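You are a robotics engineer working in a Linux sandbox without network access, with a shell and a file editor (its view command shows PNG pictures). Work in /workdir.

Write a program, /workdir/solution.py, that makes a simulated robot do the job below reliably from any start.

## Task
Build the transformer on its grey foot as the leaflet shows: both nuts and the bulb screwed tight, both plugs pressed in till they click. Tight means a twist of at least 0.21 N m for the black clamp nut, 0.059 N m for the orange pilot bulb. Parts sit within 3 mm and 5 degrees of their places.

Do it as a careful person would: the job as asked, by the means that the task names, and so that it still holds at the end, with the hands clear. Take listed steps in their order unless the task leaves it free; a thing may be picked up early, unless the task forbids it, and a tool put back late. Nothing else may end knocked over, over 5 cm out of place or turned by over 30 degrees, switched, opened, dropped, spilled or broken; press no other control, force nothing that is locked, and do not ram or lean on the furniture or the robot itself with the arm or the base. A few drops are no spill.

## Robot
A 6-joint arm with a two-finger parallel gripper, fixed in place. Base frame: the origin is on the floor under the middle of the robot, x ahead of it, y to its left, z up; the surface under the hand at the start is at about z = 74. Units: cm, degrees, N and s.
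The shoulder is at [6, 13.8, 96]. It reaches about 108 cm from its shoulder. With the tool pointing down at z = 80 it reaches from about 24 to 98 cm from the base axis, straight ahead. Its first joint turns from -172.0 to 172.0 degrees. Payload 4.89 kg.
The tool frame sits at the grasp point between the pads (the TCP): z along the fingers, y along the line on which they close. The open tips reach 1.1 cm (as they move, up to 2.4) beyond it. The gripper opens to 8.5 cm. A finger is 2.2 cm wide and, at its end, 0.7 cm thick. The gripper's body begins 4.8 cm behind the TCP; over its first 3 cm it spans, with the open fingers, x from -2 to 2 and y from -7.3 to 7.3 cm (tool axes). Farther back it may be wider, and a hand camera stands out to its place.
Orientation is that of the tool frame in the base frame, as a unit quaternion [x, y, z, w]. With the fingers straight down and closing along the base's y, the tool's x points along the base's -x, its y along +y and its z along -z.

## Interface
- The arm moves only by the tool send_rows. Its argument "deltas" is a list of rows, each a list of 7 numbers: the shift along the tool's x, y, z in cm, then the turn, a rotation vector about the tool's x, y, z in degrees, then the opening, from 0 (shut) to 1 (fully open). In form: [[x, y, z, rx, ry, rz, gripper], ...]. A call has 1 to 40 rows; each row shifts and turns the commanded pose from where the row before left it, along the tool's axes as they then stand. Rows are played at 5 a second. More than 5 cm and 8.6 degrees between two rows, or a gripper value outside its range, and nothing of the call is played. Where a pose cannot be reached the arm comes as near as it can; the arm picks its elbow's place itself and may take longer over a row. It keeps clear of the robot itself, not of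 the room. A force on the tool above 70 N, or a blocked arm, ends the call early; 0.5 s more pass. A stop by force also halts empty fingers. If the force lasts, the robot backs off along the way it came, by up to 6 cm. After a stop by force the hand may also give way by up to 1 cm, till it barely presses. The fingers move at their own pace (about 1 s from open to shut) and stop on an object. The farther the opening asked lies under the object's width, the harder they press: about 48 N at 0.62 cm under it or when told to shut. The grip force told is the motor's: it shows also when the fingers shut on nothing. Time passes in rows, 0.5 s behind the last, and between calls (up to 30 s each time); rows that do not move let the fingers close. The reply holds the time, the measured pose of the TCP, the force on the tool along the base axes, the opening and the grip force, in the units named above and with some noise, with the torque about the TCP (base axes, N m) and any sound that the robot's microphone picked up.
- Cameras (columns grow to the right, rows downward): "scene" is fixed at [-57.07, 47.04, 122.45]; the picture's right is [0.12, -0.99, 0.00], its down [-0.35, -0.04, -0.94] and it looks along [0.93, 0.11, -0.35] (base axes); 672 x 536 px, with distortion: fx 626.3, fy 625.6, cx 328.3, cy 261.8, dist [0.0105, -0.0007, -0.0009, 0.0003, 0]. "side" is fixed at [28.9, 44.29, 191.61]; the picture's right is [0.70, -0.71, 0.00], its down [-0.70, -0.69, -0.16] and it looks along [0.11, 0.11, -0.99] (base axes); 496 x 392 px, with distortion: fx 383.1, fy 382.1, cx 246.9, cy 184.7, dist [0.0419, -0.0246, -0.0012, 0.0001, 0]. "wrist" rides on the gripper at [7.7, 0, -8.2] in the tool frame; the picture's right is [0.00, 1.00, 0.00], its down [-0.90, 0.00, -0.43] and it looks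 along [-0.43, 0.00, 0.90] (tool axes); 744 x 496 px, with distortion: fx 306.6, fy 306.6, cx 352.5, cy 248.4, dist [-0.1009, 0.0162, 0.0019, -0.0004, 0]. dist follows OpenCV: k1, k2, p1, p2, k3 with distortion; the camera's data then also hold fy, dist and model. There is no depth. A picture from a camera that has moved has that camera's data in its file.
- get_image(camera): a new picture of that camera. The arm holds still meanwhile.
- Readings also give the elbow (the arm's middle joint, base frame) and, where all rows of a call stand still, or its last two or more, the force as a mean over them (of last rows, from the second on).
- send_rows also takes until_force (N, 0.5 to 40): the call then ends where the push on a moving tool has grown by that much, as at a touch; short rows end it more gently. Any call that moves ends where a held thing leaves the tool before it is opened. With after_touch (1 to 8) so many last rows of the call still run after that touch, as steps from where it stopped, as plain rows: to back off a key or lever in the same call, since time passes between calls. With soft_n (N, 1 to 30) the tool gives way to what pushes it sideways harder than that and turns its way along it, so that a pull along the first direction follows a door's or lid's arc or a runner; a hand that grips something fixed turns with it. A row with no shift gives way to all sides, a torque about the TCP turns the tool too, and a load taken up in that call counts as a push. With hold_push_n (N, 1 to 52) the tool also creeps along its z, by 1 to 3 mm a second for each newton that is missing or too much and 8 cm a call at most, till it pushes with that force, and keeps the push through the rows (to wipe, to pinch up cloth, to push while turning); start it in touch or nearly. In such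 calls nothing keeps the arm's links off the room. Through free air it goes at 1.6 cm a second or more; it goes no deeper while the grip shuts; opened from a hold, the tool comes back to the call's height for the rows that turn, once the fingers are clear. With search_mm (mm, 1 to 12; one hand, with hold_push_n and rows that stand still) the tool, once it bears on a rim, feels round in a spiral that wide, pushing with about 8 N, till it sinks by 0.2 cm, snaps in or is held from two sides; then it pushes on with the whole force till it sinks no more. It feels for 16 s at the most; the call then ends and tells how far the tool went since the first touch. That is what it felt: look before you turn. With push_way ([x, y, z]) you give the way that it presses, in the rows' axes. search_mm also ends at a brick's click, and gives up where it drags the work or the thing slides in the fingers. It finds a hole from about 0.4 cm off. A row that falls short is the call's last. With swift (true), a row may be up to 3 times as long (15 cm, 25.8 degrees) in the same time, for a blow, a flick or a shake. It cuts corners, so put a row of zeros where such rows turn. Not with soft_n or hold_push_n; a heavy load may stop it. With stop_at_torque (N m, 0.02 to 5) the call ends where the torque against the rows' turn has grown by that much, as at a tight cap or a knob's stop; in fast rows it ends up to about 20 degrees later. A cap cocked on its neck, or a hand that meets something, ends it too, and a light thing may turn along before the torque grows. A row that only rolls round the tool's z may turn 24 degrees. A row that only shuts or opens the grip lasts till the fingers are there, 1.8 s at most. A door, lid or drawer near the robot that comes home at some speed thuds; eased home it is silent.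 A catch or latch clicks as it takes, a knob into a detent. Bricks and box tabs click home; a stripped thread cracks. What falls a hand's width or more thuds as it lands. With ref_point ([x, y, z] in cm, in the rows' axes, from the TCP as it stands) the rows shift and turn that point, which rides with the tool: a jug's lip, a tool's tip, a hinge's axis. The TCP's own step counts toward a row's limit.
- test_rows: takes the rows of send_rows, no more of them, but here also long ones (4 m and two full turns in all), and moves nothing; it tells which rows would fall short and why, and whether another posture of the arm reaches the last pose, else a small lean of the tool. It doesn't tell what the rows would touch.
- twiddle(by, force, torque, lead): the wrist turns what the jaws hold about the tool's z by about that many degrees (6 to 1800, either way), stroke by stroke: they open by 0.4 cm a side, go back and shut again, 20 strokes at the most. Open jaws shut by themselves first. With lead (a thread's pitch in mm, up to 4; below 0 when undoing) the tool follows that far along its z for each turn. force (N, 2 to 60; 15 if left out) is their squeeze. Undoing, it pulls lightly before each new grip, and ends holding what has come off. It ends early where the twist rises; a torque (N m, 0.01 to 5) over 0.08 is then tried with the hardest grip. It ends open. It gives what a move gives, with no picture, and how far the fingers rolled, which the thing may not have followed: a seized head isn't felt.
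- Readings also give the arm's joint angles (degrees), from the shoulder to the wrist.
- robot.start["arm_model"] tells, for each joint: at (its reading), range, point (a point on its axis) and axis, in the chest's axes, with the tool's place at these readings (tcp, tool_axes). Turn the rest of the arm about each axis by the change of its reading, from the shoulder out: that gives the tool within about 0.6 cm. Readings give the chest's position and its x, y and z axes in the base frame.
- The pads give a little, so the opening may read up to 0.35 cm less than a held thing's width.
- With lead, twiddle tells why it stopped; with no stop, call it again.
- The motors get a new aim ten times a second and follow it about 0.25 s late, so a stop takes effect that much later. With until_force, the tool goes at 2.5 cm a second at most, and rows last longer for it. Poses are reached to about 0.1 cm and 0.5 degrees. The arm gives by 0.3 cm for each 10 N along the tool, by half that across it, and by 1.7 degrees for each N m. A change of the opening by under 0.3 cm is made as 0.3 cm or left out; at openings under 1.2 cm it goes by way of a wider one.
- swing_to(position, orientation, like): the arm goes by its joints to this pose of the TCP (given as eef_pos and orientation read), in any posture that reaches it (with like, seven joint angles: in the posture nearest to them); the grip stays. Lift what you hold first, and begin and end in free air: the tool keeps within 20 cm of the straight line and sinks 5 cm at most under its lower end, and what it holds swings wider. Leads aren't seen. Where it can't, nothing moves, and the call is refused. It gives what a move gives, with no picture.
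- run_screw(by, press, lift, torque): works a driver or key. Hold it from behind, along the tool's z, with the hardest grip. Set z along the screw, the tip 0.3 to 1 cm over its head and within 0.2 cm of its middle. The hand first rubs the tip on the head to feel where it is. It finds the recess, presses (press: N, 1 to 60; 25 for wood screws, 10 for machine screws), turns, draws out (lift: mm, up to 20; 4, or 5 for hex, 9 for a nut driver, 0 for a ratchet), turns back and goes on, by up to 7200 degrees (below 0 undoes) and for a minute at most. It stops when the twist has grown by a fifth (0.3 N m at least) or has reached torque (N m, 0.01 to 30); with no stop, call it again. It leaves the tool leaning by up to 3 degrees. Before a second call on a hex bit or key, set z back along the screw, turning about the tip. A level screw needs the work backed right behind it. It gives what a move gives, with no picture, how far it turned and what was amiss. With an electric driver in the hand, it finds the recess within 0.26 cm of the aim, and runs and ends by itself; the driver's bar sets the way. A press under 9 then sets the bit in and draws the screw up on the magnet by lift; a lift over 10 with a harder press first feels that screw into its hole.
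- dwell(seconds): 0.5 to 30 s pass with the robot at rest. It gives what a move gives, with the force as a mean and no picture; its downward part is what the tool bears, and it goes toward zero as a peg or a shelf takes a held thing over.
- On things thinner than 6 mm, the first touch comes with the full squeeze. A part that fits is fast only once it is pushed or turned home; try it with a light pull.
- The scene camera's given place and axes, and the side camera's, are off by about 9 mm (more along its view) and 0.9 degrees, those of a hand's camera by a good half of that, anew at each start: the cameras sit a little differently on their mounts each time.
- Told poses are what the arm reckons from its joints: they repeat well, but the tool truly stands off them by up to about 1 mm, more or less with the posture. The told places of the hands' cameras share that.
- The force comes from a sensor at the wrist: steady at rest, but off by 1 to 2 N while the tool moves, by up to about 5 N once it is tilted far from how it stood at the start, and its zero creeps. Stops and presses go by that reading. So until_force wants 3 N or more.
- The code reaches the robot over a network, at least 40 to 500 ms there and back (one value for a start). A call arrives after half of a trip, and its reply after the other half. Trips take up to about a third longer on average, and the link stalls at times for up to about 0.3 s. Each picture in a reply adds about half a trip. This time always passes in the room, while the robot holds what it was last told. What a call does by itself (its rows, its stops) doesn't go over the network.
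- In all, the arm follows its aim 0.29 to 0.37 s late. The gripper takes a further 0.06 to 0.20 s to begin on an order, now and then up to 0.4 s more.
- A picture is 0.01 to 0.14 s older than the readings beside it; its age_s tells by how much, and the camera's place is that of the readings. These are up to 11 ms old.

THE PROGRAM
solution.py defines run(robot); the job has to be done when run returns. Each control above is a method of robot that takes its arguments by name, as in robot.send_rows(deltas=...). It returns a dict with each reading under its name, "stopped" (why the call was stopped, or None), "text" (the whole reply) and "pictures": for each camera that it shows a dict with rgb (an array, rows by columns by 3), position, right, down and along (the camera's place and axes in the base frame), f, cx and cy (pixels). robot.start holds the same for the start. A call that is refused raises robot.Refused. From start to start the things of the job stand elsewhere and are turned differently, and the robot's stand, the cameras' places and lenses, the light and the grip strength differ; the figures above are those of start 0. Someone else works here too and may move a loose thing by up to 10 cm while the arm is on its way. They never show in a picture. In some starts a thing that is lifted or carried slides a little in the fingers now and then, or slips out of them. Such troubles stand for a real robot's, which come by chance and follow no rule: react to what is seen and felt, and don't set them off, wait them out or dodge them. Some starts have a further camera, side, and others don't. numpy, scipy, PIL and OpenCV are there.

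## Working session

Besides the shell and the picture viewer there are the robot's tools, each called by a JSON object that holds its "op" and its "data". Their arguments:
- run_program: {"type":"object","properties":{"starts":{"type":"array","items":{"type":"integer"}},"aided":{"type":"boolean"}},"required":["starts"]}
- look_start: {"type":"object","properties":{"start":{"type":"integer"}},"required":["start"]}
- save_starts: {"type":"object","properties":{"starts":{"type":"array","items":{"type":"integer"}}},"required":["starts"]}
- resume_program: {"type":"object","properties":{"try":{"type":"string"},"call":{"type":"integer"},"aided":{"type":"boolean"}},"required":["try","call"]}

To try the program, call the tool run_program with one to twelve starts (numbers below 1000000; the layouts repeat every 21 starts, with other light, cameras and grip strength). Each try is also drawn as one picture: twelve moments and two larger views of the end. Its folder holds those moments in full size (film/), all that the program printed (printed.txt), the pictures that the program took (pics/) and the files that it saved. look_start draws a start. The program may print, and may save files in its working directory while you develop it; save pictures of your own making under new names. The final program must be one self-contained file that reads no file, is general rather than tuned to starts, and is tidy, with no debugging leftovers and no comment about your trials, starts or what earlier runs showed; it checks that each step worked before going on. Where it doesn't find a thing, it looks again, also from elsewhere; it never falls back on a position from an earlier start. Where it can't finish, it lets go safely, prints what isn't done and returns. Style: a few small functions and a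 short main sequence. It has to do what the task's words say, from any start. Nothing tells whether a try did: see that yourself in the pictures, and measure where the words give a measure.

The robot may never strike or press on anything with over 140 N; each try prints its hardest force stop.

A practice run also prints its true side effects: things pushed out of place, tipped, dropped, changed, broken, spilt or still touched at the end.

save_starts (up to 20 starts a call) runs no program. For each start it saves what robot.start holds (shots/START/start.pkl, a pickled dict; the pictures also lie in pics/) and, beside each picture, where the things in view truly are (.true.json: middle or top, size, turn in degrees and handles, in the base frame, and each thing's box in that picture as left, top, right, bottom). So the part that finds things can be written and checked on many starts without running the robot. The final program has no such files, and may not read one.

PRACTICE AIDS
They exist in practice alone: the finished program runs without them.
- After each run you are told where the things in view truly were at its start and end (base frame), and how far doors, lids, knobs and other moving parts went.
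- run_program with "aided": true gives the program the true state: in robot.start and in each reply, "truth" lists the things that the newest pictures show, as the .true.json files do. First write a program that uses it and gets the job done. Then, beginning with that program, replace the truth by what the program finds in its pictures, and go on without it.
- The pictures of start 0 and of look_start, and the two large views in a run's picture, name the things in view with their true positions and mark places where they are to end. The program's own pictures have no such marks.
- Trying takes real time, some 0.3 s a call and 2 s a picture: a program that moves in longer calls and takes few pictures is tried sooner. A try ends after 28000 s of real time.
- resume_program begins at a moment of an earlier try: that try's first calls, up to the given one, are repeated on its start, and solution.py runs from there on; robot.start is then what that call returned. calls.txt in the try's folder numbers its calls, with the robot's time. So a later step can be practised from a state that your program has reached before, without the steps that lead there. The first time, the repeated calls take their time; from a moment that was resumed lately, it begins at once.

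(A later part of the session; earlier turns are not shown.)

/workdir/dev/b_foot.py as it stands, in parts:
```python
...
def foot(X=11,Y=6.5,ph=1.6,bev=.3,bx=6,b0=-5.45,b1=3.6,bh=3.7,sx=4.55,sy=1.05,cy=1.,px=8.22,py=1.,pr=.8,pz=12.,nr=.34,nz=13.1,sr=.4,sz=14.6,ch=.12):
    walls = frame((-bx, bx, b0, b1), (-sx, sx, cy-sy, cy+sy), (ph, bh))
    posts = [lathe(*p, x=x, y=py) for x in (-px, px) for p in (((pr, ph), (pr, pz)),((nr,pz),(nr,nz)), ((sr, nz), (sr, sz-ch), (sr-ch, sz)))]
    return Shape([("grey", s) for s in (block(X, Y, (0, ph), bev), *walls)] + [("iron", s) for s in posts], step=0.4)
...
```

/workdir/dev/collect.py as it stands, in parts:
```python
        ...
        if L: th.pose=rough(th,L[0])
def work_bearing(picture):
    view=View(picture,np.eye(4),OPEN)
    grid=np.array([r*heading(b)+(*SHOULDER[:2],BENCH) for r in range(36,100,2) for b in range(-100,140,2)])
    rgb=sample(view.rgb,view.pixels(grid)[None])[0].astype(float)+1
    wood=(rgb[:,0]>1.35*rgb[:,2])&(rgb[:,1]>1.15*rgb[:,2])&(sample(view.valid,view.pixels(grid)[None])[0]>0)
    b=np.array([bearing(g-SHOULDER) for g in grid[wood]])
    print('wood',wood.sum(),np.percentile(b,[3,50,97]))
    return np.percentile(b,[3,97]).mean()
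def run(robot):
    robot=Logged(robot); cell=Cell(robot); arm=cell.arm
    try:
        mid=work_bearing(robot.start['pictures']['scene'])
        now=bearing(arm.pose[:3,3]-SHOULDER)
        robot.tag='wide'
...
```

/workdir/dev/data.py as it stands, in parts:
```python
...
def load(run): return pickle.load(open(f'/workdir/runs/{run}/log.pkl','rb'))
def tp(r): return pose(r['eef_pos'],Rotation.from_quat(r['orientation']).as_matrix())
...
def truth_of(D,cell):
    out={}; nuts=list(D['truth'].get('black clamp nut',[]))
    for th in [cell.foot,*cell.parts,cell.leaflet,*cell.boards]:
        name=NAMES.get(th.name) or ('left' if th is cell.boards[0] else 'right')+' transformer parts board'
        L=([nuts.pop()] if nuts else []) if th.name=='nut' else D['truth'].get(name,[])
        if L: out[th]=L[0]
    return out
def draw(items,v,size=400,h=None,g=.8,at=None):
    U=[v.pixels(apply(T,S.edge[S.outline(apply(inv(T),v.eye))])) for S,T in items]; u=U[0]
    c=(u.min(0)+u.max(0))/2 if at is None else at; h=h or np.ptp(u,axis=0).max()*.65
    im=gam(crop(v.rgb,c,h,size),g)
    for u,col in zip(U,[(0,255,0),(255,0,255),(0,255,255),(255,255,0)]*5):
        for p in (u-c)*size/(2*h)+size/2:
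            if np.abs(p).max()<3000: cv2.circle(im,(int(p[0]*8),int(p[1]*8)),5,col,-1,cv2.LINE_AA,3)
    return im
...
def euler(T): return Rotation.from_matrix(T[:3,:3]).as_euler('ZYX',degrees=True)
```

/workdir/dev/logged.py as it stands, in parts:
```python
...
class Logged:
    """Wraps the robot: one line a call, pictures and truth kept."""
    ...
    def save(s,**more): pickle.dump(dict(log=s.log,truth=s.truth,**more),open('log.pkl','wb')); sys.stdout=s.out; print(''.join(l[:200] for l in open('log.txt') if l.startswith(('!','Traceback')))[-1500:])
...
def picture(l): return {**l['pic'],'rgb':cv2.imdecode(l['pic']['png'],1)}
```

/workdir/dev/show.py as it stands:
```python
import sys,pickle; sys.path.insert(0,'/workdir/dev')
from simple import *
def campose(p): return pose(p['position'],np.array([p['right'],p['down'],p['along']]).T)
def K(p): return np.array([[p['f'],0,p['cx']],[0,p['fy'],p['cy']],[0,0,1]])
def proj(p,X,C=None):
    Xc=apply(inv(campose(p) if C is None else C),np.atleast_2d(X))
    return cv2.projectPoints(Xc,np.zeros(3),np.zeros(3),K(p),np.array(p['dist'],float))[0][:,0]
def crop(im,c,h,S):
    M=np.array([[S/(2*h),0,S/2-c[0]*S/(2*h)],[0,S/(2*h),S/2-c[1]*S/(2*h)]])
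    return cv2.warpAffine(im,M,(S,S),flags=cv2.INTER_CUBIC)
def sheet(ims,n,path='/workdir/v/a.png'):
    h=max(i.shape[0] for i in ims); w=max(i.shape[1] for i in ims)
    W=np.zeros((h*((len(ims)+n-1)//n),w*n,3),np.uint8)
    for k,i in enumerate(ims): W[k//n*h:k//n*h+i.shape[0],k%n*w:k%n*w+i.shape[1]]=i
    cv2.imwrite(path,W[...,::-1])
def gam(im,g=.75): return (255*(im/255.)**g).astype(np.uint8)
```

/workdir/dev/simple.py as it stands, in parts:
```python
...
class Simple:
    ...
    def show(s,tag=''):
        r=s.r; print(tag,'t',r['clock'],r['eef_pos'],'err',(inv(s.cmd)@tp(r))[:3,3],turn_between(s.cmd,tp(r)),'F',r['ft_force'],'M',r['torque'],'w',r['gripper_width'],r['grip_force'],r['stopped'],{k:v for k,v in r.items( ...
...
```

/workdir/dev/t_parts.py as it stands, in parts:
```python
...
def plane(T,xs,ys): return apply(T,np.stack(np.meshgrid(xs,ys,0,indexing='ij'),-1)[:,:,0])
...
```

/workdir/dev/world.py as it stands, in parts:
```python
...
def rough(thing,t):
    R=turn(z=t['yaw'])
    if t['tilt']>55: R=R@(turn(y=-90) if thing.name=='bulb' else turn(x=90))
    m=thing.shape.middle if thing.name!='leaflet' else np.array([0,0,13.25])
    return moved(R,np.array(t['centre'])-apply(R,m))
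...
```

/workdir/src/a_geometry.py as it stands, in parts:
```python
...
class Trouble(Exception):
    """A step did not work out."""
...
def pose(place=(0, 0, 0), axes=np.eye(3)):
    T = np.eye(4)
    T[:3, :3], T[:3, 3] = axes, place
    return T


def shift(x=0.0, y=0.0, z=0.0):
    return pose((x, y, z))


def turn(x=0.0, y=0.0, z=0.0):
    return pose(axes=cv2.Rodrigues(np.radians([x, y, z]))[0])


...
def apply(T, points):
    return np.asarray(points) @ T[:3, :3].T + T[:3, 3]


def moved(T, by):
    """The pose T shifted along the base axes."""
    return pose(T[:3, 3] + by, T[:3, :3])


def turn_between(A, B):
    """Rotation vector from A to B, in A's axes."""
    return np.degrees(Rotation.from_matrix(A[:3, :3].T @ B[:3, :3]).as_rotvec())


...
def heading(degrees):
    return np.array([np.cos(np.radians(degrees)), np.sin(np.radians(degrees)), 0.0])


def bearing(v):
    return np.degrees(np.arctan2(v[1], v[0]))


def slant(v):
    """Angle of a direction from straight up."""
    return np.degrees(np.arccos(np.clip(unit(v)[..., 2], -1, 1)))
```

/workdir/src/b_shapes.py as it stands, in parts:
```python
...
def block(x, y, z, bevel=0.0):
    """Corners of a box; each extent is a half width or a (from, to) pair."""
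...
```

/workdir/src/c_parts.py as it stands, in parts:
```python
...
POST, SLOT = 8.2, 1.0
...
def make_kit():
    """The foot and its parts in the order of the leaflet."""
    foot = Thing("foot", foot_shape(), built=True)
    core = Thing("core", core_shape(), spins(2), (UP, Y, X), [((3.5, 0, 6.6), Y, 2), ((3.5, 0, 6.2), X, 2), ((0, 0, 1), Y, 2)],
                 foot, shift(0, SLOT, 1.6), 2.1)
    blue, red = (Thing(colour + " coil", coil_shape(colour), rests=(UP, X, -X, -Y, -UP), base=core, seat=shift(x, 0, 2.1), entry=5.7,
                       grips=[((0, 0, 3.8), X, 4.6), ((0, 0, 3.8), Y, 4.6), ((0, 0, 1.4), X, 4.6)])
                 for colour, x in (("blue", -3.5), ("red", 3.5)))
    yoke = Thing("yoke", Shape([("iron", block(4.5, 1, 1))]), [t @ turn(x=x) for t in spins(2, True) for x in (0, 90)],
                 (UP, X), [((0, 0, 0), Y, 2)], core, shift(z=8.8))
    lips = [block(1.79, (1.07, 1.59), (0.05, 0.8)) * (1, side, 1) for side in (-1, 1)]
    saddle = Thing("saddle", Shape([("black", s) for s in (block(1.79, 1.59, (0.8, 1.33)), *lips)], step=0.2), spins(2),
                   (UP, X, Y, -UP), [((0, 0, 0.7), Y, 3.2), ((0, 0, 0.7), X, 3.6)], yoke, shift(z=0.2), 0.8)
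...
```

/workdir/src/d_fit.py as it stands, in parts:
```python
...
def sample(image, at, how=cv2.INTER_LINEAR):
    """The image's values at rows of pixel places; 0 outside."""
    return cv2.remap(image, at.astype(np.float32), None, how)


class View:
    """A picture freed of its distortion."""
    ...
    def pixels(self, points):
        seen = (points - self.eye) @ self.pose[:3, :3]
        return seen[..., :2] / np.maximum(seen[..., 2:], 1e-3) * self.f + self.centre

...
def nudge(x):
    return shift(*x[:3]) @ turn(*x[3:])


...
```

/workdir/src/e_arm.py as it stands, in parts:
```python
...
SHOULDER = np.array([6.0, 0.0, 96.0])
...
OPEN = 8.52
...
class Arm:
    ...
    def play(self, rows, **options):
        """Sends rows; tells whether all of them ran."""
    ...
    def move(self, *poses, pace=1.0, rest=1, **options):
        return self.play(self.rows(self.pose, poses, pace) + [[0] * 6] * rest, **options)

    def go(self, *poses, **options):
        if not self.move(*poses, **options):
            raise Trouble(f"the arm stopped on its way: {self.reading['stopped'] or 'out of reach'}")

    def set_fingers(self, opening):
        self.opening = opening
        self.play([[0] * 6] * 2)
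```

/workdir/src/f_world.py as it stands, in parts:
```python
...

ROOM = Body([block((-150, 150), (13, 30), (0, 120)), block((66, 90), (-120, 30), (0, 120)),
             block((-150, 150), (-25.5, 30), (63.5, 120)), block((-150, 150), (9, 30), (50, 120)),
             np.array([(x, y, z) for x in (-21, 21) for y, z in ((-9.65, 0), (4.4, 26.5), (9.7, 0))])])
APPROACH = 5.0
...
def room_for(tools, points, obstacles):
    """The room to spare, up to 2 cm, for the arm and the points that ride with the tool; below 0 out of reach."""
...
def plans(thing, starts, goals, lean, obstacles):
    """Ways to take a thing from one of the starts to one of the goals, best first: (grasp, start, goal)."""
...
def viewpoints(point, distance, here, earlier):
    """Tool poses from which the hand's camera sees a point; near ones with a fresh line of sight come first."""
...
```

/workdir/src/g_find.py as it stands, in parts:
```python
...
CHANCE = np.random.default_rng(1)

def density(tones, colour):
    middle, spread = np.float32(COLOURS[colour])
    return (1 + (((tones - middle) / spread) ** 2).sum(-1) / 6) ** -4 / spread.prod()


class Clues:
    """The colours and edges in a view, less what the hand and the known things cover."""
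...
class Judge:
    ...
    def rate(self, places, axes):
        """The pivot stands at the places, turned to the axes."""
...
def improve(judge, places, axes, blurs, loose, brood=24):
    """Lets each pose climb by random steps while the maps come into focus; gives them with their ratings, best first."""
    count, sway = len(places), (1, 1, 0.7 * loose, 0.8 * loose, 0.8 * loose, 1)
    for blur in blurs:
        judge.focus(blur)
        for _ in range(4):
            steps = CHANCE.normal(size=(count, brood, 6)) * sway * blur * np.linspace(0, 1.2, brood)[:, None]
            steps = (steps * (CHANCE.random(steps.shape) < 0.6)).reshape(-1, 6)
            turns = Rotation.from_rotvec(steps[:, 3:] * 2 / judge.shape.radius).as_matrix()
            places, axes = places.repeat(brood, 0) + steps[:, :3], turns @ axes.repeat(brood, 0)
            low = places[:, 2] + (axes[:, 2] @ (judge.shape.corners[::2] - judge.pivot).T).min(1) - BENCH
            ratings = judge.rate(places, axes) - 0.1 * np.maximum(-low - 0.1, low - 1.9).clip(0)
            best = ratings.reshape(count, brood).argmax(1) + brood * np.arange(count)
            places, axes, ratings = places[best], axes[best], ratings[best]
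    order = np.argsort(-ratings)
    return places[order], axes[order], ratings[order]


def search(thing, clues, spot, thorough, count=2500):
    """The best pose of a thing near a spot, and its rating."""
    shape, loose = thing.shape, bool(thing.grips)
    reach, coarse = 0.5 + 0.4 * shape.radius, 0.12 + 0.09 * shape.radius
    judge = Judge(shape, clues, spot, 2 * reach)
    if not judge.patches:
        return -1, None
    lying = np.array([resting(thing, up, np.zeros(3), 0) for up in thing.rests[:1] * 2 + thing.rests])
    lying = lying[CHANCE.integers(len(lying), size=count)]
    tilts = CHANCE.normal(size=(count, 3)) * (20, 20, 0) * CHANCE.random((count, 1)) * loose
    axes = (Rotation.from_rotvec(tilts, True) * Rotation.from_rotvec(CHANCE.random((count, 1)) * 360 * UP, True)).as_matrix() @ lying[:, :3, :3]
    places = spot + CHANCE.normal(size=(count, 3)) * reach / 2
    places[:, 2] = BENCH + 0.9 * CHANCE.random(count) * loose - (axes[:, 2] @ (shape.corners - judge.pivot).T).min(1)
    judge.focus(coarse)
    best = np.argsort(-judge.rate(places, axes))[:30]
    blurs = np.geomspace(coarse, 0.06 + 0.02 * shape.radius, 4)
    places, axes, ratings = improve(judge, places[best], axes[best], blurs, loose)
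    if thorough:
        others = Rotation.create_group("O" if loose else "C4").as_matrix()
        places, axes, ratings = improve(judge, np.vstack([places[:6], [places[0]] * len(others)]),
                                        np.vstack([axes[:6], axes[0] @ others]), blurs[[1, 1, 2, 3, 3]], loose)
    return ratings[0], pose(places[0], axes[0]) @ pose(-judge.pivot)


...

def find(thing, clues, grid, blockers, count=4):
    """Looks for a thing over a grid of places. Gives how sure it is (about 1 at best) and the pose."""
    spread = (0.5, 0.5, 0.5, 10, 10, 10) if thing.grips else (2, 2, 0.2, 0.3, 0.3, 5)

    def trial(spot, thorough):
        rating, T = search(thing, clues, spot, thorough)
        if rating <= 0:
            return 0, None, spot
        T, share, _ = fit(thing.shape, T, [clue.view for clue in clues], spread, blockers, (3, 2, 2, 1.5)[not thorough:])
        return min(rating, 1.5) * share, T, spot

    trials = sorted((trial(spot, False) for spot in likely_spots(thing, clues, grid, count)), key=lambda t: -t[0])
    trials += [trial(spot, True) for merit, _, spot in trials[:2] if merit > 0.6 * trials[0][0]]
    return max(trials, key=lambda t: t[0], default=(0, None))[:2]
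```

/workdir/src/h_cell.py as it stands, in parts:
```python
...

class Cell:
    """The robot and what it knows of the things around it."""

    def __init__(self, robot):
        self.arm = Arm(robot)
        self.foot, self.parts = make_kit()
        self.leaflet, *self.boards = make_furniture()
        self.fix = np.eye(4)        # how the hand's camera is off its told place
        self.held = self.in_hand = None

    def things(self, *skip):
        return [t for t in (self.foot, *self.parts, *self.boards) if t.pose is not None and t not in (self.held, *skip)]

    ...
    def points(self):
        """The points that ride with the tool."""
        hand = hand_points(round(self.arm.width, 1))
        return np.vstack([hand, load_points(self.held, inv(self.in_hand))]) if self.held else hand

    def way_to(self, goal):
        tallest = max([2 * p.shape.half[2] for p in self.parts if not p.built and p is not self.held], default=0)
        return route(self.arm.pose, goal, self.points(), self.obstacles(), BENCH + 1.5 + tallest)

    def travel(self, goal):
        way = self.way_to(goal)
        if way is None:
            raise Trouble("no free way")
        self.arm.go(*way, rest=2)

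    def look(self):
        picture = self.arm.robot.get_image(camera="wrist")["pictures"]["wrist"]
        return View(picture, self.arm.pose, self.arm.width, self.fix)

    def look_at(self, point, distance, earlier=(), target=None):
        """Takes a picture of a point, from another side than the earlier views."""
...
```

```bash
cd /workdir && python - <<'E'
p='src/f_world.py'; s=open(p).read()
s=s.replace("block((-150, 150), (13, 30), (0, 120)), block((66, 90), (-120, 30), (0, 120))","block((-150, 150), (12, 30), (0, 120)), block((64.5, 90), (-120, 30), (0, 120))")
open(p,'w').write(s)
p='src/g_find.py'; s=open(p).read()
s=s.replace("ratings = judge.rate(places, axes) - 0.1 * np.maximum(-low - 0.1, low - 1.9).clip(0)",
"ratings = judge.rate(places, axes) - 0.1 * np.maximum(-low - 0.1, low - 1.9).clip(0) + 0.1 * axes[:, 2, 2].clip(-1, 0)")
s=s.replace('''def density(''','''def plane(T, xs, ys):
    """A grid of points in the ground plane of a pose."""
    return apply(T, np.stack(np.meshgrid(xs, ys, 0, indexing="ij"), -1)[:, :, 0])


def density(''')
s+='''

def work_bearing(picture):
    """In which direction from the shoulder the scene camera shows the wooden boards."""
    view = View(picture, np.eye(4), OPEN)
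    bearings = np.arange(-100, 140, 2)
    at = view.pixels(np.array([[r * heading(b) + (*SHOULDER[:2], BENCH) for b in bearings] for r in range(36, 100, 2)]))
    red, green, blue = (sample(view.rgb, at) + 1.0).transpose(2, 0, 1)
    wood = (red > 1.35 * blue) & (green > 1.15 * blue) & (sample(view.valid, at) > 0)
    if not wood.any():
        raise Trouble("the boards are not to be seen")
    return np.percentile(bearings[wood.nonzero()[1]], [3, 97]).mean()
'''
open(p,'w').write(s)
p='src/h_cell.py'; s=open(p).read()
s+='''
    def clues(self, views, *skip):
        """What the views show besides the known things."""
        known = [(ROOM, self.leaflet.pose), *((t.shape, t.pose) for t in self.things(*skip, *self.boards))]
        ground = plane(self.leaflet.pose, range(-50, 60, 2), range(-54, 6, 2)).reshape(-1, 3)
        return [Clues(view, ground, known) for view in views], known

    def find_furniture(self):
        """Finds the leaflet, the foot and the boards; the foot also shows how the camera sits on the hand."""
        middle = work_bearing(self.arm.robot.start["pictures"]["scene"])
        ahead = pose((*SHOULDER[:2], BENCH)) @ turn(z=middle)
        ground = np.array([apply(ahead, r * heading(b)) for r in range(45, 76, 2) for b in range(-45, 46, 2)])
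        views, furniture = [], (self.leaflet, self.foot, *self.boards)
        for sides in ((28, 0, -28), (-45, -14, 14, 45)):
            for side in sides:
                self.travel(ahead @ turn(z=side) @ shift(52, 0, 30) @ turn(y=160))
                views.append(self.look())
            found = []
            for thing in furniture:
                known = [(t.shape, T) for t, (_, T) in zip(furniture, found) if T is not None]
                found.append(find(thing, [Clues(v, ground, known) for v in views], plane(ahead, range(25, 110), range(-70, 70)), known, 5))
            if all(merit > least for (merit, _), least in zip(found, (0.06, 0.2, 0.25, 0.25))):
                break
        else:
            raise Trouble("the leaflet, the foot or a board is not to be seen")
        (_, self.leaflet.pose), (_, self.foot.pose), *planks = found
        for board, T in zip(self.boards, sorted((T for _, T in planks), key=lambda T: (inv(self.leaflet.pose) @ T)[0, 3])):
            board.pose = T @ turn(z=180 * (T[:3, 1] @ self.leaflet.pose[:3, 1] < 0))
        for _ in range(4):
            views.append(self.look_at(self.foot.pose[:3, 3] + 4 * UP, 30, views[3:], self.foot))
        level = pose((*self.foot.pose[:2, 3], BENCH)) @ turn(z=bearing(self.foot.pose[:3, 0]))
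        self.foot.pose, _, self.fix = fit(self.foot.shape, level, views, (2, 2, 0.03, 0.1, 0.1, 5), (), (10, 7, 5, 3, 2, 1.5, 1.5),
                                          slack=(0.5, 0.5, 0.8, 1, 1, 1))
        for thing in (self.leaflet, *self.boards):
            level = pose((*thing.pose[:2, 3], BENCH)) @ turn(z=bearing(thing.pose[:3, 0]))
            thing.pose = fit(thing.shape, level, views, (2, 2, 0.03, 0.1, 0.1, 3), self.obstacles(thing)[1:], (12, 8, 5, 3, 2))[0]
        return views

    def survey(self, wanted, views=()):
        """Looks over the whole bench for these loose parts."""
        views = list(views)
        for x, y in ((-15, -45), (-45, -45), (-42, -15), (-15, -15), (15, -15), (42, -15), (45, -45), (15, -45)):
            try:
                views.append(self.look_at(apply(self.leaflet.pose, (x, y, 9)), 27, target=self.foot))
            except Trouble as trouble:
                print(f"No view of one place: {trouble}.")
        grid = plane(self.leaflet.pose, np.arange(-62, 63, 0.7), np.arange(-58, 10, 0.7))
        for thing in wanted:
            thing.pose = None
        for thing in sorted(wanted, key=lambda t: CLEAREST.index(t.name)):
            clues, known = self.clues(views)
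            merit, T = find(thing, clues, grid, known)
            thing.pose = T if merit > 0.25 else None

    def locate(self, thing):
        """Finds a loose part anew from two sides, close up; gives the views."""
        for attempt in range(4):
            if thing.pose is None or attempt == 2:
                self.survey([p for p in self.parts if not p.built])
            if thing.pose is None:
                continue
            spot, views = apply(thing.pose, thing.shape.middle), []
            for _ in range(2):
                views.append(self.look_at(spot, 17 + thing.shape.radius + 8 * (attempt % 2), views, thing))
            clues, known = self.clues(views, thing)
            merit, T = find(thing, clues, plane(pose((*spot[:2], BENCH)), *[np.arange(-14, 14, 0.5)] * 2), known, 2)
            if merit > 0.3:
                thing.pose = T
                if np.linalg.norm(apply(T, thing.shape.middle) - spot) < 3:
                    return views
        raise Trouble(f"the {thing.name} is not to be found")
'''
s=s.replace('''

class Cell:''','''
CLEAREST = ["blue coil", "red coil", "plug", "bulb", "saddle", "nut", "bar", "holder", "core", "yoke"]


class Cell:''')
open(p,'w').write(s)
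p='src/c_parts.py'; s=open(p).read()
s=s.replace("shift(0, SLOT, 1.6), 2.1)","shift(0, SLOT, 1.7), 2.0)")
open(p,'w').write(s)
E
cat > src/i_job.py <<'E'
from h_cell import *

# ---------------------------------------------------------------- the steps of the job


def choose(cell, thing):
    """The best plan that the arm can carry out: (grasp, start, goal, way to the start)."""
    obstacles = cell.obstacles(thing)
    options = plans(thing, [thing.pose], [thing.base.pose @ thing.seat], thing.lean, obstacles)
    for grasp, start, goal in itertools.islice(options, 8):
        way = cell.way_to(start @ grasp.pose @ shift(z=-APPROACH))
        if way:
            return grasp, start, goal, way
    raise Trouble(f"no way to take the {thing.name}")


def take(cell, thing, views, grasp, start, way):
    """Grips a thing and lifts it."""
    arm = cell.arm
    arm.go(*way, rest=2)
    arm.set_fingers(grasp.opening)
    view = cell.look()
    thing.pose, share, _ = fit(thing.shape, start, [*views, view], (0.3, 0.3, 0.3, 5, 5, 5), cell.obstacles(thing)[1:], (3, 2, 1.5, 1.5))
    print("take", thing.name, "shift", gap(start, thing.pose), share, "lean", slant(-(start @ grasp.pose)[:3, 2]), "grasp", grasp.pose[:3, 3], grasp.pose[:3, 1], grasp.pose[:3, 2], grasp.opening)
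    tool = thing.pose @ grasp.pose
    arm.go(tool @ shift(z=-3), rest=2)
    arm.go(tool, until_force=8, rest=2)
    cell.in_hand = inv(arm.pose) @ thing.pose
    arm.set_fingers(0)
    if abs(arm.width - grasp.width + 0.15) > 0.35:
        raise Trouble(f"the fingers missed the {thing.name}")
    cell.held = thing
    arm.go(moved(arm.pose, 4 * UP), pace=0.3)


def sight(cell, thing, base):
    """One picture of the held thing over its base; corrects the pose of both."""
    view, tool = cell.look(), cell.arm.pose
    T, share, _ = fit(thing.shape, tool @ cell.in_hand, [view], (0.2, 0.05, 0.2, 0.7, 4, 0.7), (), (8, 5, 3, 2, 1.5), tool[:3, :3])
    d = inv(tool) @ T @ inv(cell.in_hand)
    print("sight held", (inv(tool) @ T)[:3, 3] - cell.in_hand[:3, 3], turn_between(np.eye(4), d), round(share, 2))
    cell.in_hand = inv(tool) @ T
    others = cell.obstacles(base)[1:] + [(thing.shape, T)]
    B, share, _ = fit(base.shape, base.pose, [view], (0.1, 0.1, 0.03, 0.2, 0.2, 1.5), others, (4, 3, 2, 1.5))
    print("      base", B[:3, 3] - base.pose[:3, 3], turn_between(base.pose, B), round(share, 2))
    base.pose = B


def seat(cell, thing, goal):
    """Sets the held thing into its seat."""
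    arm, on_base = cell.arm, inv(thing.base.pose) @ goal

    def tool(height):
        return moved(thing.base.pose @ on_base, height * UP) @ inv(cell.in_hand)

    def height():
        return (arm.pose @ cell.in_hand)[2, 3] - (thing.base.pose @ on_base)[2, 3]

    cell.travel(tool(thing.entry + 2))
    for above in (0.7, 0.4):
        sight(cell, thing, thing.base)
        arm.go(tool(thing.entry + above), pace=0.3, rest=2)
    sight(cell, thing, thing.base)
    arm.go(tool(thing.entry + 0.3), pace=0.3, rest=2)
    arm.move(tool(-0.5), pace=0.05, until_force=5, rest=0)
    print("down to", height())
    if height() > 0.6:
        arm.play([[0] * 6] * 3, hold_push_n=12, search_mm=4, push_way=list(map(float, -arm.pose[2, :3])))
        print("searched to", height(), arm.reading["text"][-300:])
    thing.pose = arm.pose @ cell.in_hand
    print("seat", (inv(thing.base.pose) @ thing.pose)[:3, 3])


def let_go(cell, opening):
    arm = cell.arm
    arm.set_fingers(opening)
    cell.held = None
    arm.go(arm.pose @ shift(z=-APPROACH), pace=0.4, rest=2)


def mount(cell, thing):
    views = cell.locate(thing)
    grasp, start, goal, way = choose(cell, thing)
    take(cell, thing, views, grasp, start, way)
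    seat(cell, thing, goal)
    let_go(cell, grasp.opening)
    T, share, _ = fit(thing.shape, thing.pose, [cell.look()], (0.2, 0.2, 0.1, 1, 1, 3), cell.obstacles(thing)[1:])
    thing.pose, thing.built = T @ inv(inv(thing.base.pose @ thing.seat) @ goal), True
    print("built", (inv(thing.base.pose) @ thing.pose)[:3, 3], turn_between(thing.base.pose, thing.pose), share)
E
cat > dev/devrun.py <<'E'
import sys,traceback; sys.path.insert(0,'/workdir/dev')
from logged import *
from i_job import *
def state(cell): return dict(fix=cell.fix,poses=[(t.pose,t.built) for t in (cell.foot,*cell.parts,cell.leaflet,*cell.boards)])
def restore(cell,S):
    cell.fix=S['fix']
    for t,(p,b) in zip((cell.foot,*cell.parts,cell.leaflet,*cell.boards),S['poses']): t.pose,t.built=p,b
def run(robot):
    robot=Logged(robot); cell=Cell(robot); states={}
    try:
        cell.survey(cell.parts,cell.find_furniture())
        for p in cell.parts[:6]:
            robot.tag=p.name; states[robot.n]=state(cell); print('==',p.name,robot.n)
            mount(cell,p)
        states[robot.n]=state(cell); print('== end',robot.n)
    except Exception: traceback.print_exc(file=sys.stdout)
    robot.save(states=states)
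E
cat > solution.py <<'E'
import sys; sys.path.insert(0,'/workdir/dev')
from devrun import run
E
```

```text
(no output)
```

{"op": "run_program", "data": {"starts": [18], "aided": true}}

```text
start 18: the program ran to its end; ended at 8 s after 6 calls; force stops 0; side effects: none; picture: runs/009_start18/film.png
truly, at the start (base frame, cm): transformer foot middle [70.4, 11.0, 81.3], turned -176.0 degrees; iron core middle [56.6, 33.6, 78.8], turned -51.0 degrees; blue coil middle [96.3, 40.0, 76.6], turned 52.0 degrees; red coil middle [48.9, -40.8, 77.2], turned -79.0 degrees; iron yoke middle [57.0, 44.9, 75.9], turned -144.0 degrees; rubber saddle middle [41.7, 13.1, 74.7], turned -168.0 degrees; clamp bar middle [73.2, 47.5, 76.2], turned -59.0 degrees; black clamp nut middle [73.8, -39.1, 75.7], turned 157.0 degrees; black clamp nut middle [68.1, -7.1, 74.8], turned -12.0 degrees; yellow link plug middle [77.8, -44.8, 74.9], turned 161.0 degrees; white bulb holder middle [75.5, -13.8, 74.9], turned 104.0 degrees; orange pilot bulb middle [60.6, -28.6, 75.8], turned -86.0 degrees; left transformer parts board middle [62.9, 41.3, 74.8], turned -59.0 degrees; transformer leaflet middle [93.1, 7.0, 87.3], turned -90.0 degrees
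truly, at the end (base frame, cm): transformer foot middle [70.4, 11.0, 81.3], turned -176.0 degrees; iron core middle [56.6, 33.6, 78.8], turned -51.0 degrees; blue coil middle [96.3, 40.0, 76.6], turned 52.0 degrees; red coil middle [48.9, -40.8, 77.2], turned -79.0 degrees; iron yoke middle [57.0, 44.9, 75.9], turned -144.0 degrees; rubber saddle middle [41.7, 13.1, 74.7], turned -168.0 degrees; clamp bar middle [73.2, 47.5, 76.2], turned -59.0 degrees; black clamp nut middle [73.8, -39.1, 75.7], turned 157.0 degrees; black clamp nut middle [68.1, -7.1, 74.8], turned -12.0 degrees; yellow link plug middle [77.8, -44.8, 74.9], turned 161.0 degrees; white bulb holder middle [75.5, -13.8, 74.9], turned 104.0 degrees; orange pilot bulb middle [60.6, -28.6, 75.8], turned -86.0 degrees; right transformer parts board middle [66.6, -28.8, 75.2], turned -88.0 degrees
Traceback (most recent call last):
```

```bash
cd /workdir && tail -12 runs/009_start18/log.txt | cut -c1-200
```

```text
  #5 7.7s 8  p=[52.38, -23.61, 104.02] F=[0.18, -0.12, 0.05] M=[-0.05, 0.05, 0.0] w=8.53/0.0  
  #6 pic 5 
Traceback (most recent call last):
  File "/workdir/dev/devrun.py", line 11, in run
    cell.survey(cell.parts,cell.find_furniture())
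                           ~~~~~~~~~~~~~~~~~~~^^
  File "/workdir/src/h_cell.py", line 85, in find_furniture
    views.append(self.look_at(self.foot.pose[:3, 3] + 4 * UP, 30, views[3:], self.foot))
                 ~~~~~~~~~~~~^^^^^^^^^^^^^^^^^^^^^^^^^^^^^^^^^^^^^^^^^^^^^^^^^^^^^^^^^^
  File "/workdir/src/h_cell.py", line 55, in look_at
    raise Trouble("no place to look from")
a_geometry.Trouble: no place to look from
```

```bash
cd /workdir/dev && cat > replay.py <<'E'
from data import *
class Replay:
    """Plays the pictures of a logged run; the arm follows its rows ideally."""
    def __init__(s,run,first=0):
        s.D=load(run); L=s.D['log']; s.pics=[l for l in L if l['cam']=='wrist' and l['n']>first]
        s.start={**L[0]['r'],'pictures':{l['cam']:picture(l) for l in L if l['n']==0}}; s.T=tp(s.start); s.w=8.52
    def reading(s): return dict(eef_pos=s.T[:3,3],orientation=Rotation.from_matrix(s.T[:3,:3]).as_quat(),gripper_width=s.w,stopped=None)
    def send_rows(s,deltas,**k):
        for d in deltas: s.T=s.T@nudge(d[:6]); s.w=d[6]*8.52
        return s.reading()
    def get_image(s,camera): return dict(pictures={'wrist':picture(s.pics.pop(0))})
E
cat > /tmp/t.py <<'E'
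import sys; sys.path.insert(0,'/workdir/dev')
from replay import *
cell=Cell(Replay('009_start18'))
try: cell.find_furniture()
except Exception as e: print(repr(e))
for t in (cell.leaflet,cell.foot,*cell.boards): print(t.pose[:3,3],euler(t.pose))
p=cell.foot.pose[:3,3]+4*UP
tools=viewpoints(p,30,cell.arm.pose,[]); r=room_for(tools,cell.points(),cell.obstacles()); print((r>1.5).sum())
print(room_for(cell.arm.pose[None],cell.points(),cell.obstacles()))
E
python /tmp/t.py
```

```text
Trouble('no place to look from')
[91.54  6.88 74.07] [80.56  0.53 -0.13]
[69.26 10.25 74.36] [-176.28    0.14    0.16]
[ 65.56 -28.08  74.43] [91.75 -0.72  0.41]
[61.73 40.83 74.36] [120.19   0.74   0.49]
6
[-0.44]
```

```bash
cd /workdir && python - <<'E'
p='src/g_find.py'; s=open(p).read()
s=s.replace('''def search(thing, clues, spot, thorough, count=2500):
    """The best pose of a thing near a spot, and its rating."""''','''def search(thing, clues, spot, yaws, thorough, count=2500):
    """The rating and the pose of the best match for a thing near a spot, turned within a range of yaws."""''')
s=s.replace("Rotation.from_rotvec(CHANCE.random((count, 1)) * 360 * UP, True)","Rotation.from_rotvec(CHANCE.uniform(*yaws, (count, 1)) * UP, True)")
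s=s.replace('''    if thorough:
        others = Rotation.create_group("O" if loose else "C4").as_matrix()''','''    if thorough:
        others = Rotation.create_group("O" if loose else "C4" if np.ptp(yaws) > 180 else "C1").as_matrix()''')
s=s.replace("def find(thing, clues, grid, blockers, count=4):","def find(thing, clues, grid, blockers, count=4, yaws=(0, 360)):")
s=s.replace("search(thing, clues, spot, thorough)","search(thing, clues, spot, yaws, thorough)")
open(p,'w').write(s)
p='src/h_cell.py'; s=open(p).read()
i=s.index("    def find_furniture"); j=s.index("        for _ in range(4):\n            views.append(self.look_at(self.foot")
s=s[:i]+'''    def spot_furniture(self, views, ahead):
        """Places the boards, the leaflet behind them and the foot between them; tells whether all of them show."""
        ground = np.array([apply(ahead, r * heading(b)) for r in range(45, 76, 2) for b in range(-45, 46, 2)])
        known = []

        def spot(thing, grid, least, **options):
            merit, T = find(thing, [Clues(view, ground, known) for view in views], grid, known, **options)
            if merit < least:
                raise Trouble(f"the {thing.name} is not to be seen")
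            known.append((thing.shape, T))
            return pose((*T[:2, 3], BENCH)) @ turn(z=bearing(T[:3, 0]))

        planks = [spot(board, plane(ahead, range(25, 110), range(-70, 70)), 0.25) for board in self.boards]
        left, right = sorted(planks, key=lambda T: -(inv(ahead) @ T)[1, 3])
        yaw = bearing(right[:3, 3] - left[:3, 3])
        between = pose((left[:3, 3] + right[:3, 3]) / 2) @ turn(z=yaw)
        for board, T in zip(self.boards, (left, right)):
            board.pose = T @ turn(z=180 * (T[:3, 0] @ between[:3, 0] < 0))
        self.leaflet.pose = spot(self.leaflet, plane(between, range(-10, 11), range(15, 36)), 0.06, yaws=(yaw - 15, yaw + 15))
        self.foot.pose = spot(self.foot, plane(between, range(-25, 26), range(-25, 20)), 0.2)

    def find_furniture(self):
        """Finds the leaflet, the foot and the boards; the foot also shows how the camera sits on the hand."""
        ahead = pose((*SHOULDER[:2], BENCH)) @ turn(z=work_bearing(self.arm.robot.start["pictures"]["scene"]))
        views = []
        for sides in ((28, 0, -28), (-45, -14, 14, 45)):
            for side in sides:
                self.travel(ahead @ turn(z=side) @ shift(52, 0, 30) @ turn(y=160))
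                views.append(self.look())
            try:
                self.spot_furniture(views, ahead)
                break
            except Trouble:
                if len(views) > 3:
                    raise
'''+s[j:]
s=s.replace('''        level = pose((*self.foot.pose[:2, 3], BENCH)) @ turn(z=bearing(self.foot.pose[:3, 0]))
''','').replace("fit(self.foot.shape, level,","fit(self.foot.shape, self.foot.pose,").replace('''            level = pose((*thing.pose[:2, 3], BENCH)) @ turn(z=bearing(thing.pose[:3, 0]))
''','').replace("fit(thing.shape, level,","fit(thing.shape, thing.pose,")
s=s.replace("; tells whether all of them show.",".")
open(p,'w').write(s)
E
cd dev && cat > t_big.py <<'E'
from replay import *
import h_cell
merits=[]; f0=h_cell.find
def f(*a,**k): r=f0(*a,**k); merits.append(round(r[0],2)); return r
h_cell.find=f
for run in (FULL+PART+['009_start18'] if len(sys.argv)<2 else sys.argv[1:]):
    cell=Cell(Fake); D=load(run); tr=truth_of(D,cell); V=[view(l) for l in D['log'] if l['cam']=='wrist'][1:4]; t0=time.time(); merits.clear()
    cell.spot_furniture(V,pose((6,0,74))@turn(z=bearing(V[1].tool[:3,3]-SHOULDER))); out=run[4:].ljust(8)
    for th in (*cell.boards,cell.leaflet,cell.foot):
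        if th in tr: t=tr[th]; T=th.pose; out+=f" | {np.linalg.norm(T[:2,3]-t['centre'][:2]):.1f}cm {(euler(T)[0]-t['yaw']+180)%360-180:.0f}d"
    print(out,[float(m) for m in merits],'%.0fs'%(time.time()-t0),flush=True)
E
OMP_NUM_THREADS=1 python t_big.py
```

```text
start1   | 0.2cm 0d | 0.5cm 0d | 3.6cm 4d | 0.4cm 0d [0.94, 0.82, 0.26, 1.02] 4s
start17  | 0.3cm -0d | 0.8cm -0d | 1.1cm 1d | 0.3cm 1d [1.11, 1.04, 0.29, 0.71] 4s
start3   | 0.6cm -0d | 1.5cm 0d | 0.6cm 1d | 0.8cm -0d [0.85, 0.52, 0.25, 0.73] 4s
start5   | 1.0cm -0d | 0.4cm 0d | 0.4cm 0d | 0.7cm -1d [0.81, 0.61, 0.4, 0.56] 4s
start9   | 0.4cm 0d | 0.4cm 0d | 0.5cm 2d | 0.5cm 1d [0.94, 0.72, 0.47, 0.51] 4s
start11  | 0.6cm -0d | 0.9cm -0d | 10.5cm 1d | 0.5cm -0d [1.05, 0.7, 0.12, 0.59] 4s
start13  | 1.1cm -1d | 0.4cm 1d | 0.5cm -0d | 0.8cm -1d [0.78, 0.55, 0.38, 0.58] 4s
start16  | 3.2cm -0d | 0.8cm -1d | 1.4cm -1d | 0.3cm -1d [0.83, 0.68, 0.16, 0.67] 4s
start18  | 1.3cm -1d | 1.3cm -0d | 0.6cm 0d | 1.4cm -0d [0.81, 0.81, 0.26, 0.63] 4s
start2   | 0.8cm -0d | 1.1cm 0d | 3.2cm 0d | 1.0cm -0d [0.89, 0.79, 0.17, 0.56] 4s
start4   | 0.7cm -1d | 0.5cm 1d | 0.3cm 3d | 0.6cm -3d [0.73, 0.36, 0.16, 0.35] 4s
start12  | 0.4cm 0d | 0.6cm 3d | 0.3cm 1d | 0.3cm -0d [1.11, 0.54, 0.54, 0.91] 4s
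start19  | 0.3cm -1d | 0.3cm 0d | 2.5cm -0d | 0.3cm -0d [0.97, 0.78, 0.35, 0.8] 4s
start20  | 0.5cm -1d | 0.5cm 0d | 0.6cm 1d | 0.5cm 0d [0.99, 0.75, 0.29, 0.84] 4s
start18  | 1.3cm -1d | 1.0cm -0d | 0.6cm 0d | 1.2cm -5d [0.76, 0.64, 0.27, 0.33] 4s
```

{"op": "run_program", "data": {"starts": [18], "aided": true}}

```text
start 18: the program ran to its end; ended at 297 s after 123 calls; force stops 0; side effects: none; picture: runs/010_start18/film.png
truly, at the start (base frame, cm): transformer foot middle [70.4, 11.0, 81.3], turned -176.0 degrees; iron core middle [56.6, 33.6, 78.8], turned -51.0 degrees; blue coil middle [96.3, 40.0, 76.6], turned 52.0 degrees; red coil middle [48.9, -40.8, 77.2], turned -79.0 degrees; iron yoke middle [57.0, 44.9, 75.9], turned -144.0 degrees; rubber saddle middle [41.7, 13.1, 74.7], turned -168.0 degrees; clamp bar middle [73.2, 47.5, 76.2], turned -59.0 degrees; black clamp nut middle [73.8, -39.1, 75.7], turned 157.0 degrees; black clamp nut middle [68.1, -7.1, 74.8], turned -12.0 degrees; yellow link plug middle [77.8, -44.8, 74.9], turned 161.0 degrees; white bulb holder middle [75.5, -13.8, 74.9], turned 104.0 degrees; orange pilot bulb middle [60.6, -28.6, 75.8], turned -86.0 degrees; left transformer parts board middle [62.9, 41.3, 74.8], turned -59.0 degrees; transformer leaflet middle [93.1, 7.0, 87.3], turned -90.0 degrees
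truly, at the end (base frame, cm): transformer foot middle [70.4, 11.0, 81.3], turned -176.0 degrees; iron core middle [70.7, 10.0, 80.6], turned 4.0 degrees; blue coil middle [72.5, 12.4, 84.6], turned -175.0 degrees; red coil middle [65.1, 11.2, 87.5], turned -171.0 degrees; iron yoke middle [57.0, 44.9, 75.9], turned -144.0 degrees; rubber saddle middle [41.7, 13.1, 74.7], turned -168.0 degrees; clamp bar middle [73.2, 47.5, 76.2], turned -59.0 degrees; black clamp nut middle [73.8, -39.1, 75.7], turned 157.0 degrees; black clamp nut middle [68.1, -7.1, 74.8], turned -12.0 degrees; yellow link plug middle [77.8, -44.8, 74.9], turned 161.0 degrees; white bulb holder middle [75.5, -13.8, 74.9], turned 104.0 degrees; orange pilot bulb middle [58.0, -28.8, 75.8], turned -86.0 degrees; left transformer parts board middle [62.9, 41.3, 74.8], turned -59.0 degrees; blue t-shirt middle [45.7, 81.5, 78.4], its own corners (two of the hem, then the upper outer ends) [[52.7, 82.7, 74.1], [31.6, 82.3, 74.9], [40.4, 87.6, 74.1], [44.2, 86.6, 74.1]], the middle of its top edge [38.7, 88.8, 74.1], 14% lying open
Traceback (most recent call last):
```

```bash
cd /workdir && sed -n '/== core/,$p' runs/010_start18/log.txt | grep -v ' pic ' | cut -c1-330 | sed 's/ M=\[[^]]*\]//' | head -90
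```

```text
== core 30
  #31 76.7s 9  p=[49.58, 22.52, 100.13] F=[-0.25, 0.4, -0.2] w=8.53/0.1  
  #33 79.4s 9  p=[51.13, 52.9, 100.06] F=[-0.07, 0.14, -0.3] w=8.53/0.1  
  #35 82.0s 8  p=[75.12, 49.91, 99.48] F=[0.44, 0.37, 0.23] w=8.53/0.0  
  #37 84.7s 9  p=[79.75, 21.66, 100.1] F=[-0.51, -0.34, -0.39] w=8.53/0.0  
  #39 87.4s 9  p=[78.11, -8.7, 99.99] F=[-0.4, -0.22, -0.37] w=8.53/0.0  
  #41 89.9s 8  p=[76.42, -35.71, 100.29] F=[-0.33, -0.13, 0.06] w=8.53/0.0  
  #43 92.7s 9  p=[46.95, -37.5, 100.15] F=[-0.95, -0.12, -0.23] w=8.53/0.0  
  #45 95.5s 9  p=[48.12, -7.54, 100.29] F=[-0.37, 0.2, -0.16] w=8.53/0.0  
  #47 116.8s 12  p=[57.38, 32.81, 92.2] F=[-0.25, 0.42, -0.1] w=8.53/0.0  
  #49 119.5s 9  p=[52.74, 33.71, 91.4] F=[0.33, 0.05, -0.06] w=8.53/0.1  
  #51 122.5s 6  p=[55.98, 30.4, 99.7] F=[-1.0, -0.08, -0.3] w=8.53/0.2  
  #53 125.4s 10  p=[64.88, 34.27, 98.45] F=[-1.26, -0.96, -0.1] w=8.53/0.1  
  #55 132.7s 24  p=[54.44, 36.23, 86.87] F=[-0.44, -0.18, -0.01] w=8.53/0.1  
  #56 134.4s 2  p=[54.44, 36.23, 86.87] F=[-0.31, -0.34, 0.15] w=3.57/0.1  
take core shift (np.float64(0.08155274385360173), np.float64(0.7201259359968855)) 0.4045948945704752 lean 2.284758945161207 grasp [3.5 0.  7.9] [ 0. -1.  0.] [-0.  0. -1.] 3.6
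  #58 136.0s 3  p=[54.23, 36.03, 84.86] F=[-0.15, -0.12, 0.06] w=3.57/0.0  
  #59 138.3s 3 {'until_force': 8} p=[54.24, 36.03, 81.84] F=[-0.5, -0.35, 0.15] w=3.57/0.1  
  #60 139.9s 2  p=[54.25, 36.03, 81.89] F=[0.57, 0.71, 0.45] w=1.99/38.4  
  #61 141.4s 4  p=[54.25, 36.04, 85.8] F=[-0.7, -0.5, -6.7] w=1.99/38.8  
  #62 144.5s 11  p=[66.37, 9.03, 87.67] F=[-0.23, -0.55, -6.32] w=1.99/37.8  
sight held [ 0.54 -0.04 -0.01] [-0.24  1.91  1.86] 0.42
      base [-0.01 -0.    0.  ] [0.15 0.03 0.09] 0.29
  #64 146.2s 4  p=[66.53, 9.05, 86.05] F=[-0.22, -0.09, -6.0] w=1.99/37.7  
sight held [-0.   -0.11 -0.11] [ 0.88 -0.24 -0.19] 0.32
      base [ 0.04 -0.03 -0.01] [ 0.07  0.15 -0.05] 0.31
  #66 147.7s 3  p=[66.63, 9.1, 85.62] F=[-0.3, -0.06, -6.05] w=1.99/37.9  
sight held [ 0.05 -0.11 -0.15] [ 0.65 -0.54 -0.45] 0.39
      base [-0.    0.03 -0.  ] [-0.03 -0.03  0.12] 0.33
  #68 149.2s 3  p=[66.74, 9.09, 85.37] F=[-0.52, 0.03, -5.84] w=1.99/37.8  
  #69 150.9s 13 {'until_force': 5} p=[66.73, 9.09, 84.79] F=[-0.2, 0.1, -5.1] w=1.99/37.4 stopped in row 6: the force on the tool changed by as much as was asked; the commanded pose now lies on the row's line, as far along as the tool got {'stopped in row 6': "the force on the tool changed by as much as was
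down to 1.6931514643613355
  #70 168.3s 3 {'hold_push_n': 12, 'search_mm': 4, 'push_way': [0.01898794284623205, -0.021143255301558802, 0.9995961288349016]} p=[66.6, 9.63, 84.72] F=[-0.71, 0.77, 1.85] w=1.99/37.9  {'the tool went since the first touch': [-0.16, 0.54, -0.07]}
searched to 1.6216217748477533 s: [-4.1, 27.0, 0.0, 102.9, 130.9, 88.8, -6.6]
elbow: [25.31, -0.71, 133.92]
joints allow a turn about the tool's z of: [180.0, -170.0]
the tool went since the first touch: [-0.16, 0.54, -0.07]
chest position: [0.01, -0.0, 96.01]
chest axes: [[1.0, 0.0, 0.0001], [0.0, 1.0, 0.0], [-0.0001, 0.0, 1.0]]
seat [0.11 0.62 3.32]
  #71 170.7s 2  p=[66.59, 9.61, 84.73] F=[-0.2, -0.34, -0.98] w=3.57/0.1  
  #72 172.4s 5  p=[66.56, 9.63, 89.53] F=[-0.43, -0.17, -0.5] w=3.57/0.1  
built [0.25 0.51 3.26] [-0.14 -0.74 -0.12] 0.5256486019873595
== blue coil 73
  #74 177.1s 18  p=[93.15, 40.85, 88.77] F=[0.12, -0.01, 0.16] w=3.57/0.0  
  #76 181.5s 17  p=[93.09, 41.05, 89.04] F=[-0.12, 0.04, -0.37] w=3.57/0.1  
  #78 188.4s 16  p=[93.08, 39.96, 83.98] F=[-0.27, 0.54, 0.43] w=3.57/0.1  
  #79 189.9s 2  p=[93.07, 39.97, 83.98] F=[-0.35, 0.46, 0.46] w=6.15/0.1  
take blue coil shift (np.float64(0.031812886547811975), np.float64(0.102696872740557)) 0.4058091992955812 lean 14.23663456405408 grasp [-0.38  0.    5.2 ] [ 0. -1.  0.] [ 0.26  0.   -0.97] 6.199999999999999
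  #81 191.5s 3  p=[93.21, 40.41, 82.11] F=[-0.27, 0.48, 0.39] w=6.15/0.1  
  #82 193.8s 3 {'until_force': 8} p=[93.7, 40.99, 79.12] F=[-0.46, 0.54, 0.52] w=6.15/0.0  
  #83 195.6s 2  p=[93.72, 40.92, 79.26] F=[-0.19, 0.09, 2.0] w=4.47/37.7  
  #84 197.2s 4  p=[93.68, 40.93, 83.15] F=[-0.4, 0.3, -3.2] w=4.47/37.6  
  #85 203.0s 24  p=[73.43, 9.97, 91.74] F=[-0.64, -0.85, -3.64] w=4.47/37.5  
sight held [ 0.19 -0.02  0.06] [-1.51  4.06 -0.83] 0.26
      base [ 0.09 -0.01 -0.  ] [-0.02 -0.02  0.54] 0.38
  #87 204.8s 4  p=[73.39, 10.25, 90.72] F=[-0.57, -0.88, -3.21] w=4.47/37.6  
sight held [ 0.28 -0.09 -0.11] [-0.08  2.06 -0.47] 0.29
      base [ 0.03 -0.01  0.  ] [-0.03 -0.01  0.39] 0.35
  #89 206.3s 3  p=[73.52, 10.24, 90.35] F=[-0.45, -0.66, -3.29] w=4.47/37.1  
sight held [ 0.01 -0.03 -0.04] [ 0.31 -0.18 -0.21] 0.3
      base [-0.04 -0.01  0.  ] [-0.03  0.   -0.28] 0.32
  #91 207.8s 3  p=[73.47, 10.29, 90.05] F=[-0.55, -0.74, -2.92] w=4.47/37.3  
  #92 209.9s 28 {'until_force': 5} p=[73.51, 10.33, 88.95] F=[-0.8, -0.7, -2.6] w=4.47/37.4 stopped in row 8: the force on the tool changed by as much as was asked; the commanded pose now lies on the row's line, as far along as the tool got {'stopped in row 8': "the force on the tool changed by as much as 
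down to 4.825807062801772
  #93 227.2s 3 {'hold_push_n': 12, 'search_mm': 4, 'push_way': [-0.17019660366420455, 0.02442803026517007, 0.9851072974242622]} p=[74.15, 10.41, 88.82] F=[0.41, -0.13, 4.82] w=4.47/37.5  {'the tool went since the first touch': [0.6, 0.05, -0.14]}
searched to 4.692457232292497 angles: [-2.0, 37.5, 0.0, 75.7, 103.7, 91.6, -5.6]
elbow: [31.89, -0.2, 129.7]
joints allow a turn about the tool's z of: [180.0, -170.0]
the tool went since the first touch: [0.6, 0.05, -0.14]
chest position: [0.01, -0.0, 96.01]
chest axes: [[1.0, 0.0, 0.0001], [0.0, 1.0, 0.0], [-0.0001, 0.0, 1.0]]
seat [-4.12 -0.15  6.8 ]
  #94 229.2s 2  p=[74.15, 10.4, 88.82] F=[-0.99, -0.5, -0.54] w=6.15/0.0  
  #95 230.9s 5  p=[74.87, 10.47, 93.39] F=[-0.9, -0.45, -0.62] w=6.15/0.1  
built [-4.44 -0.09  6.77] [-0.83  2.17  0.8 ] 0.19183416615332438
== red coil 96
  #97 235.2s 16  p=[49.34, -41.93, 90.99] F=[-0.58, -0.51, -0.18] w=6.15/0.1  
  #99 239.8s 18  p=[49.21, -41.87, 90.88] F=[-0.32, -0.38, -0.29] w=6.15/0.0  
  #101 249.9s 32  p=[50.24, -39.84, 84.76] F=[-0.07, -0.13, 0.2] w=6.15/0.0  
  #102 251.0s 2  p=[50.24, -39.84, 84.76] F=[-0.17, -0.14, 0.16] w=6.15/0.1  
take red coil shift (np.float64(0.016956349667556058), np.float64(0.24771703190777322)) 0.3604599843182995 lean 8.307054255970066 grasp [0.   0.   4.85] [ 0. -1.  0.] [-0.  0. -1.] 6.199999999999999
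  #104 252.6s 3  p=[50.61, -39.84, 82.78] F=[0.01, -0.05, 0.33] w=6.15/0.0  
  #105 254.9s 3 {'until_force': 8} p=[51.02, -39.74, 79.81] F=[0.02, -0.02, 0.14] w=6.15/0.1  
  #106 257.2s 2  p=[50.98, -39.82, 79.83] F=[-0.64, 0.34, 1.87] w=4.56/37.4  
  #107 258.7s 4  p=[51.0, -39.79, 83.77] F=[-0.1, 0.1, -3.3] w=4.56/37.7  
  #108 263.1s 17  p=[66.13, 9.42, 91.82] F=[0.37, -0.28, -3.12] w=4.56/37.5  
sight held [ 0.01 -0.06 -0.27] [0.7  0.26 0.21] 0.17
      base [-0.    0.01 -0.  ] [-0.    0.   -0.18] 0.13
  #110 264.9s 4  p=[66.3, 9.37, 90.44] F=[-1.31, 0.53, 1.74] w=4.51/36.4  
```

```bash
cd /workdir
cd dev && cat > /tmp/t.py <<'E'
import sys; sys.path.insert(0,'/workdir/dev')
from replay import *
D=load('010_start18'); S=D['states'][30]; print('fix',S['fix'][:3,3],turn_between(np.eye(4),S['fix'])); cell=Cell(Fake)
T=S['poses'][0][0]; print('foot',T[:3,3],euler(T))
W=[l for l in D['log'] if l['cam']=='wrist'][1:8]
tr=truth_of(D,cell); T0=rough(cell.foot,tr[cell.foot])
for name,T1,V in (('truth',T0,[view(l) for l in W]),('truth4',T0,[view(l) for l in W[3:]]),('found',T,[view(l) for l in W])):
    T2,q,fix=fit(cell.foot.shape,T1,V,(2,2,.03,.1,.1,5),(),(10,7,5,3,2,1.5,1.5),slack=(.5,.5,.8,1,1,1)); print(name,T2[:3,3],euler(T2),round(q,2),fix[:3,3],turn_between(np.eye(4),fix))
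V=[view(l,S['fix']) for l in W]
sheet([draw([(cell.foot.shape,T)],v,375) for v in V[3:]],4)
E
OMP_NUM_THREADS=1 python /tmp/t.py
```

```text
fix [-0.8  -0.01  0.62] [ 0.31  0.79 -0.3 ]
foot [69.74 10.24 73.81] [-175.91   -0.16    0.11]
truth [70.43 10.98 73.98] [-175.37   -0.     -0.  ] 0.45 [-1.19  0.91  0.9 ] [ 0.54  1.87 -0.24]
truth4 [70.44 10.92 74.11] [-176.02    0.01    0.  ] 0.69 [-0.62  0.46  1.25] [-0.22  0.62 -0.28]
found [70.2  10.65 73.9 ] [-175.37   -0.18    0.21] 0.43 [-1.05  0.64  0.81] [ 0.65  1.46 -0.42]
```

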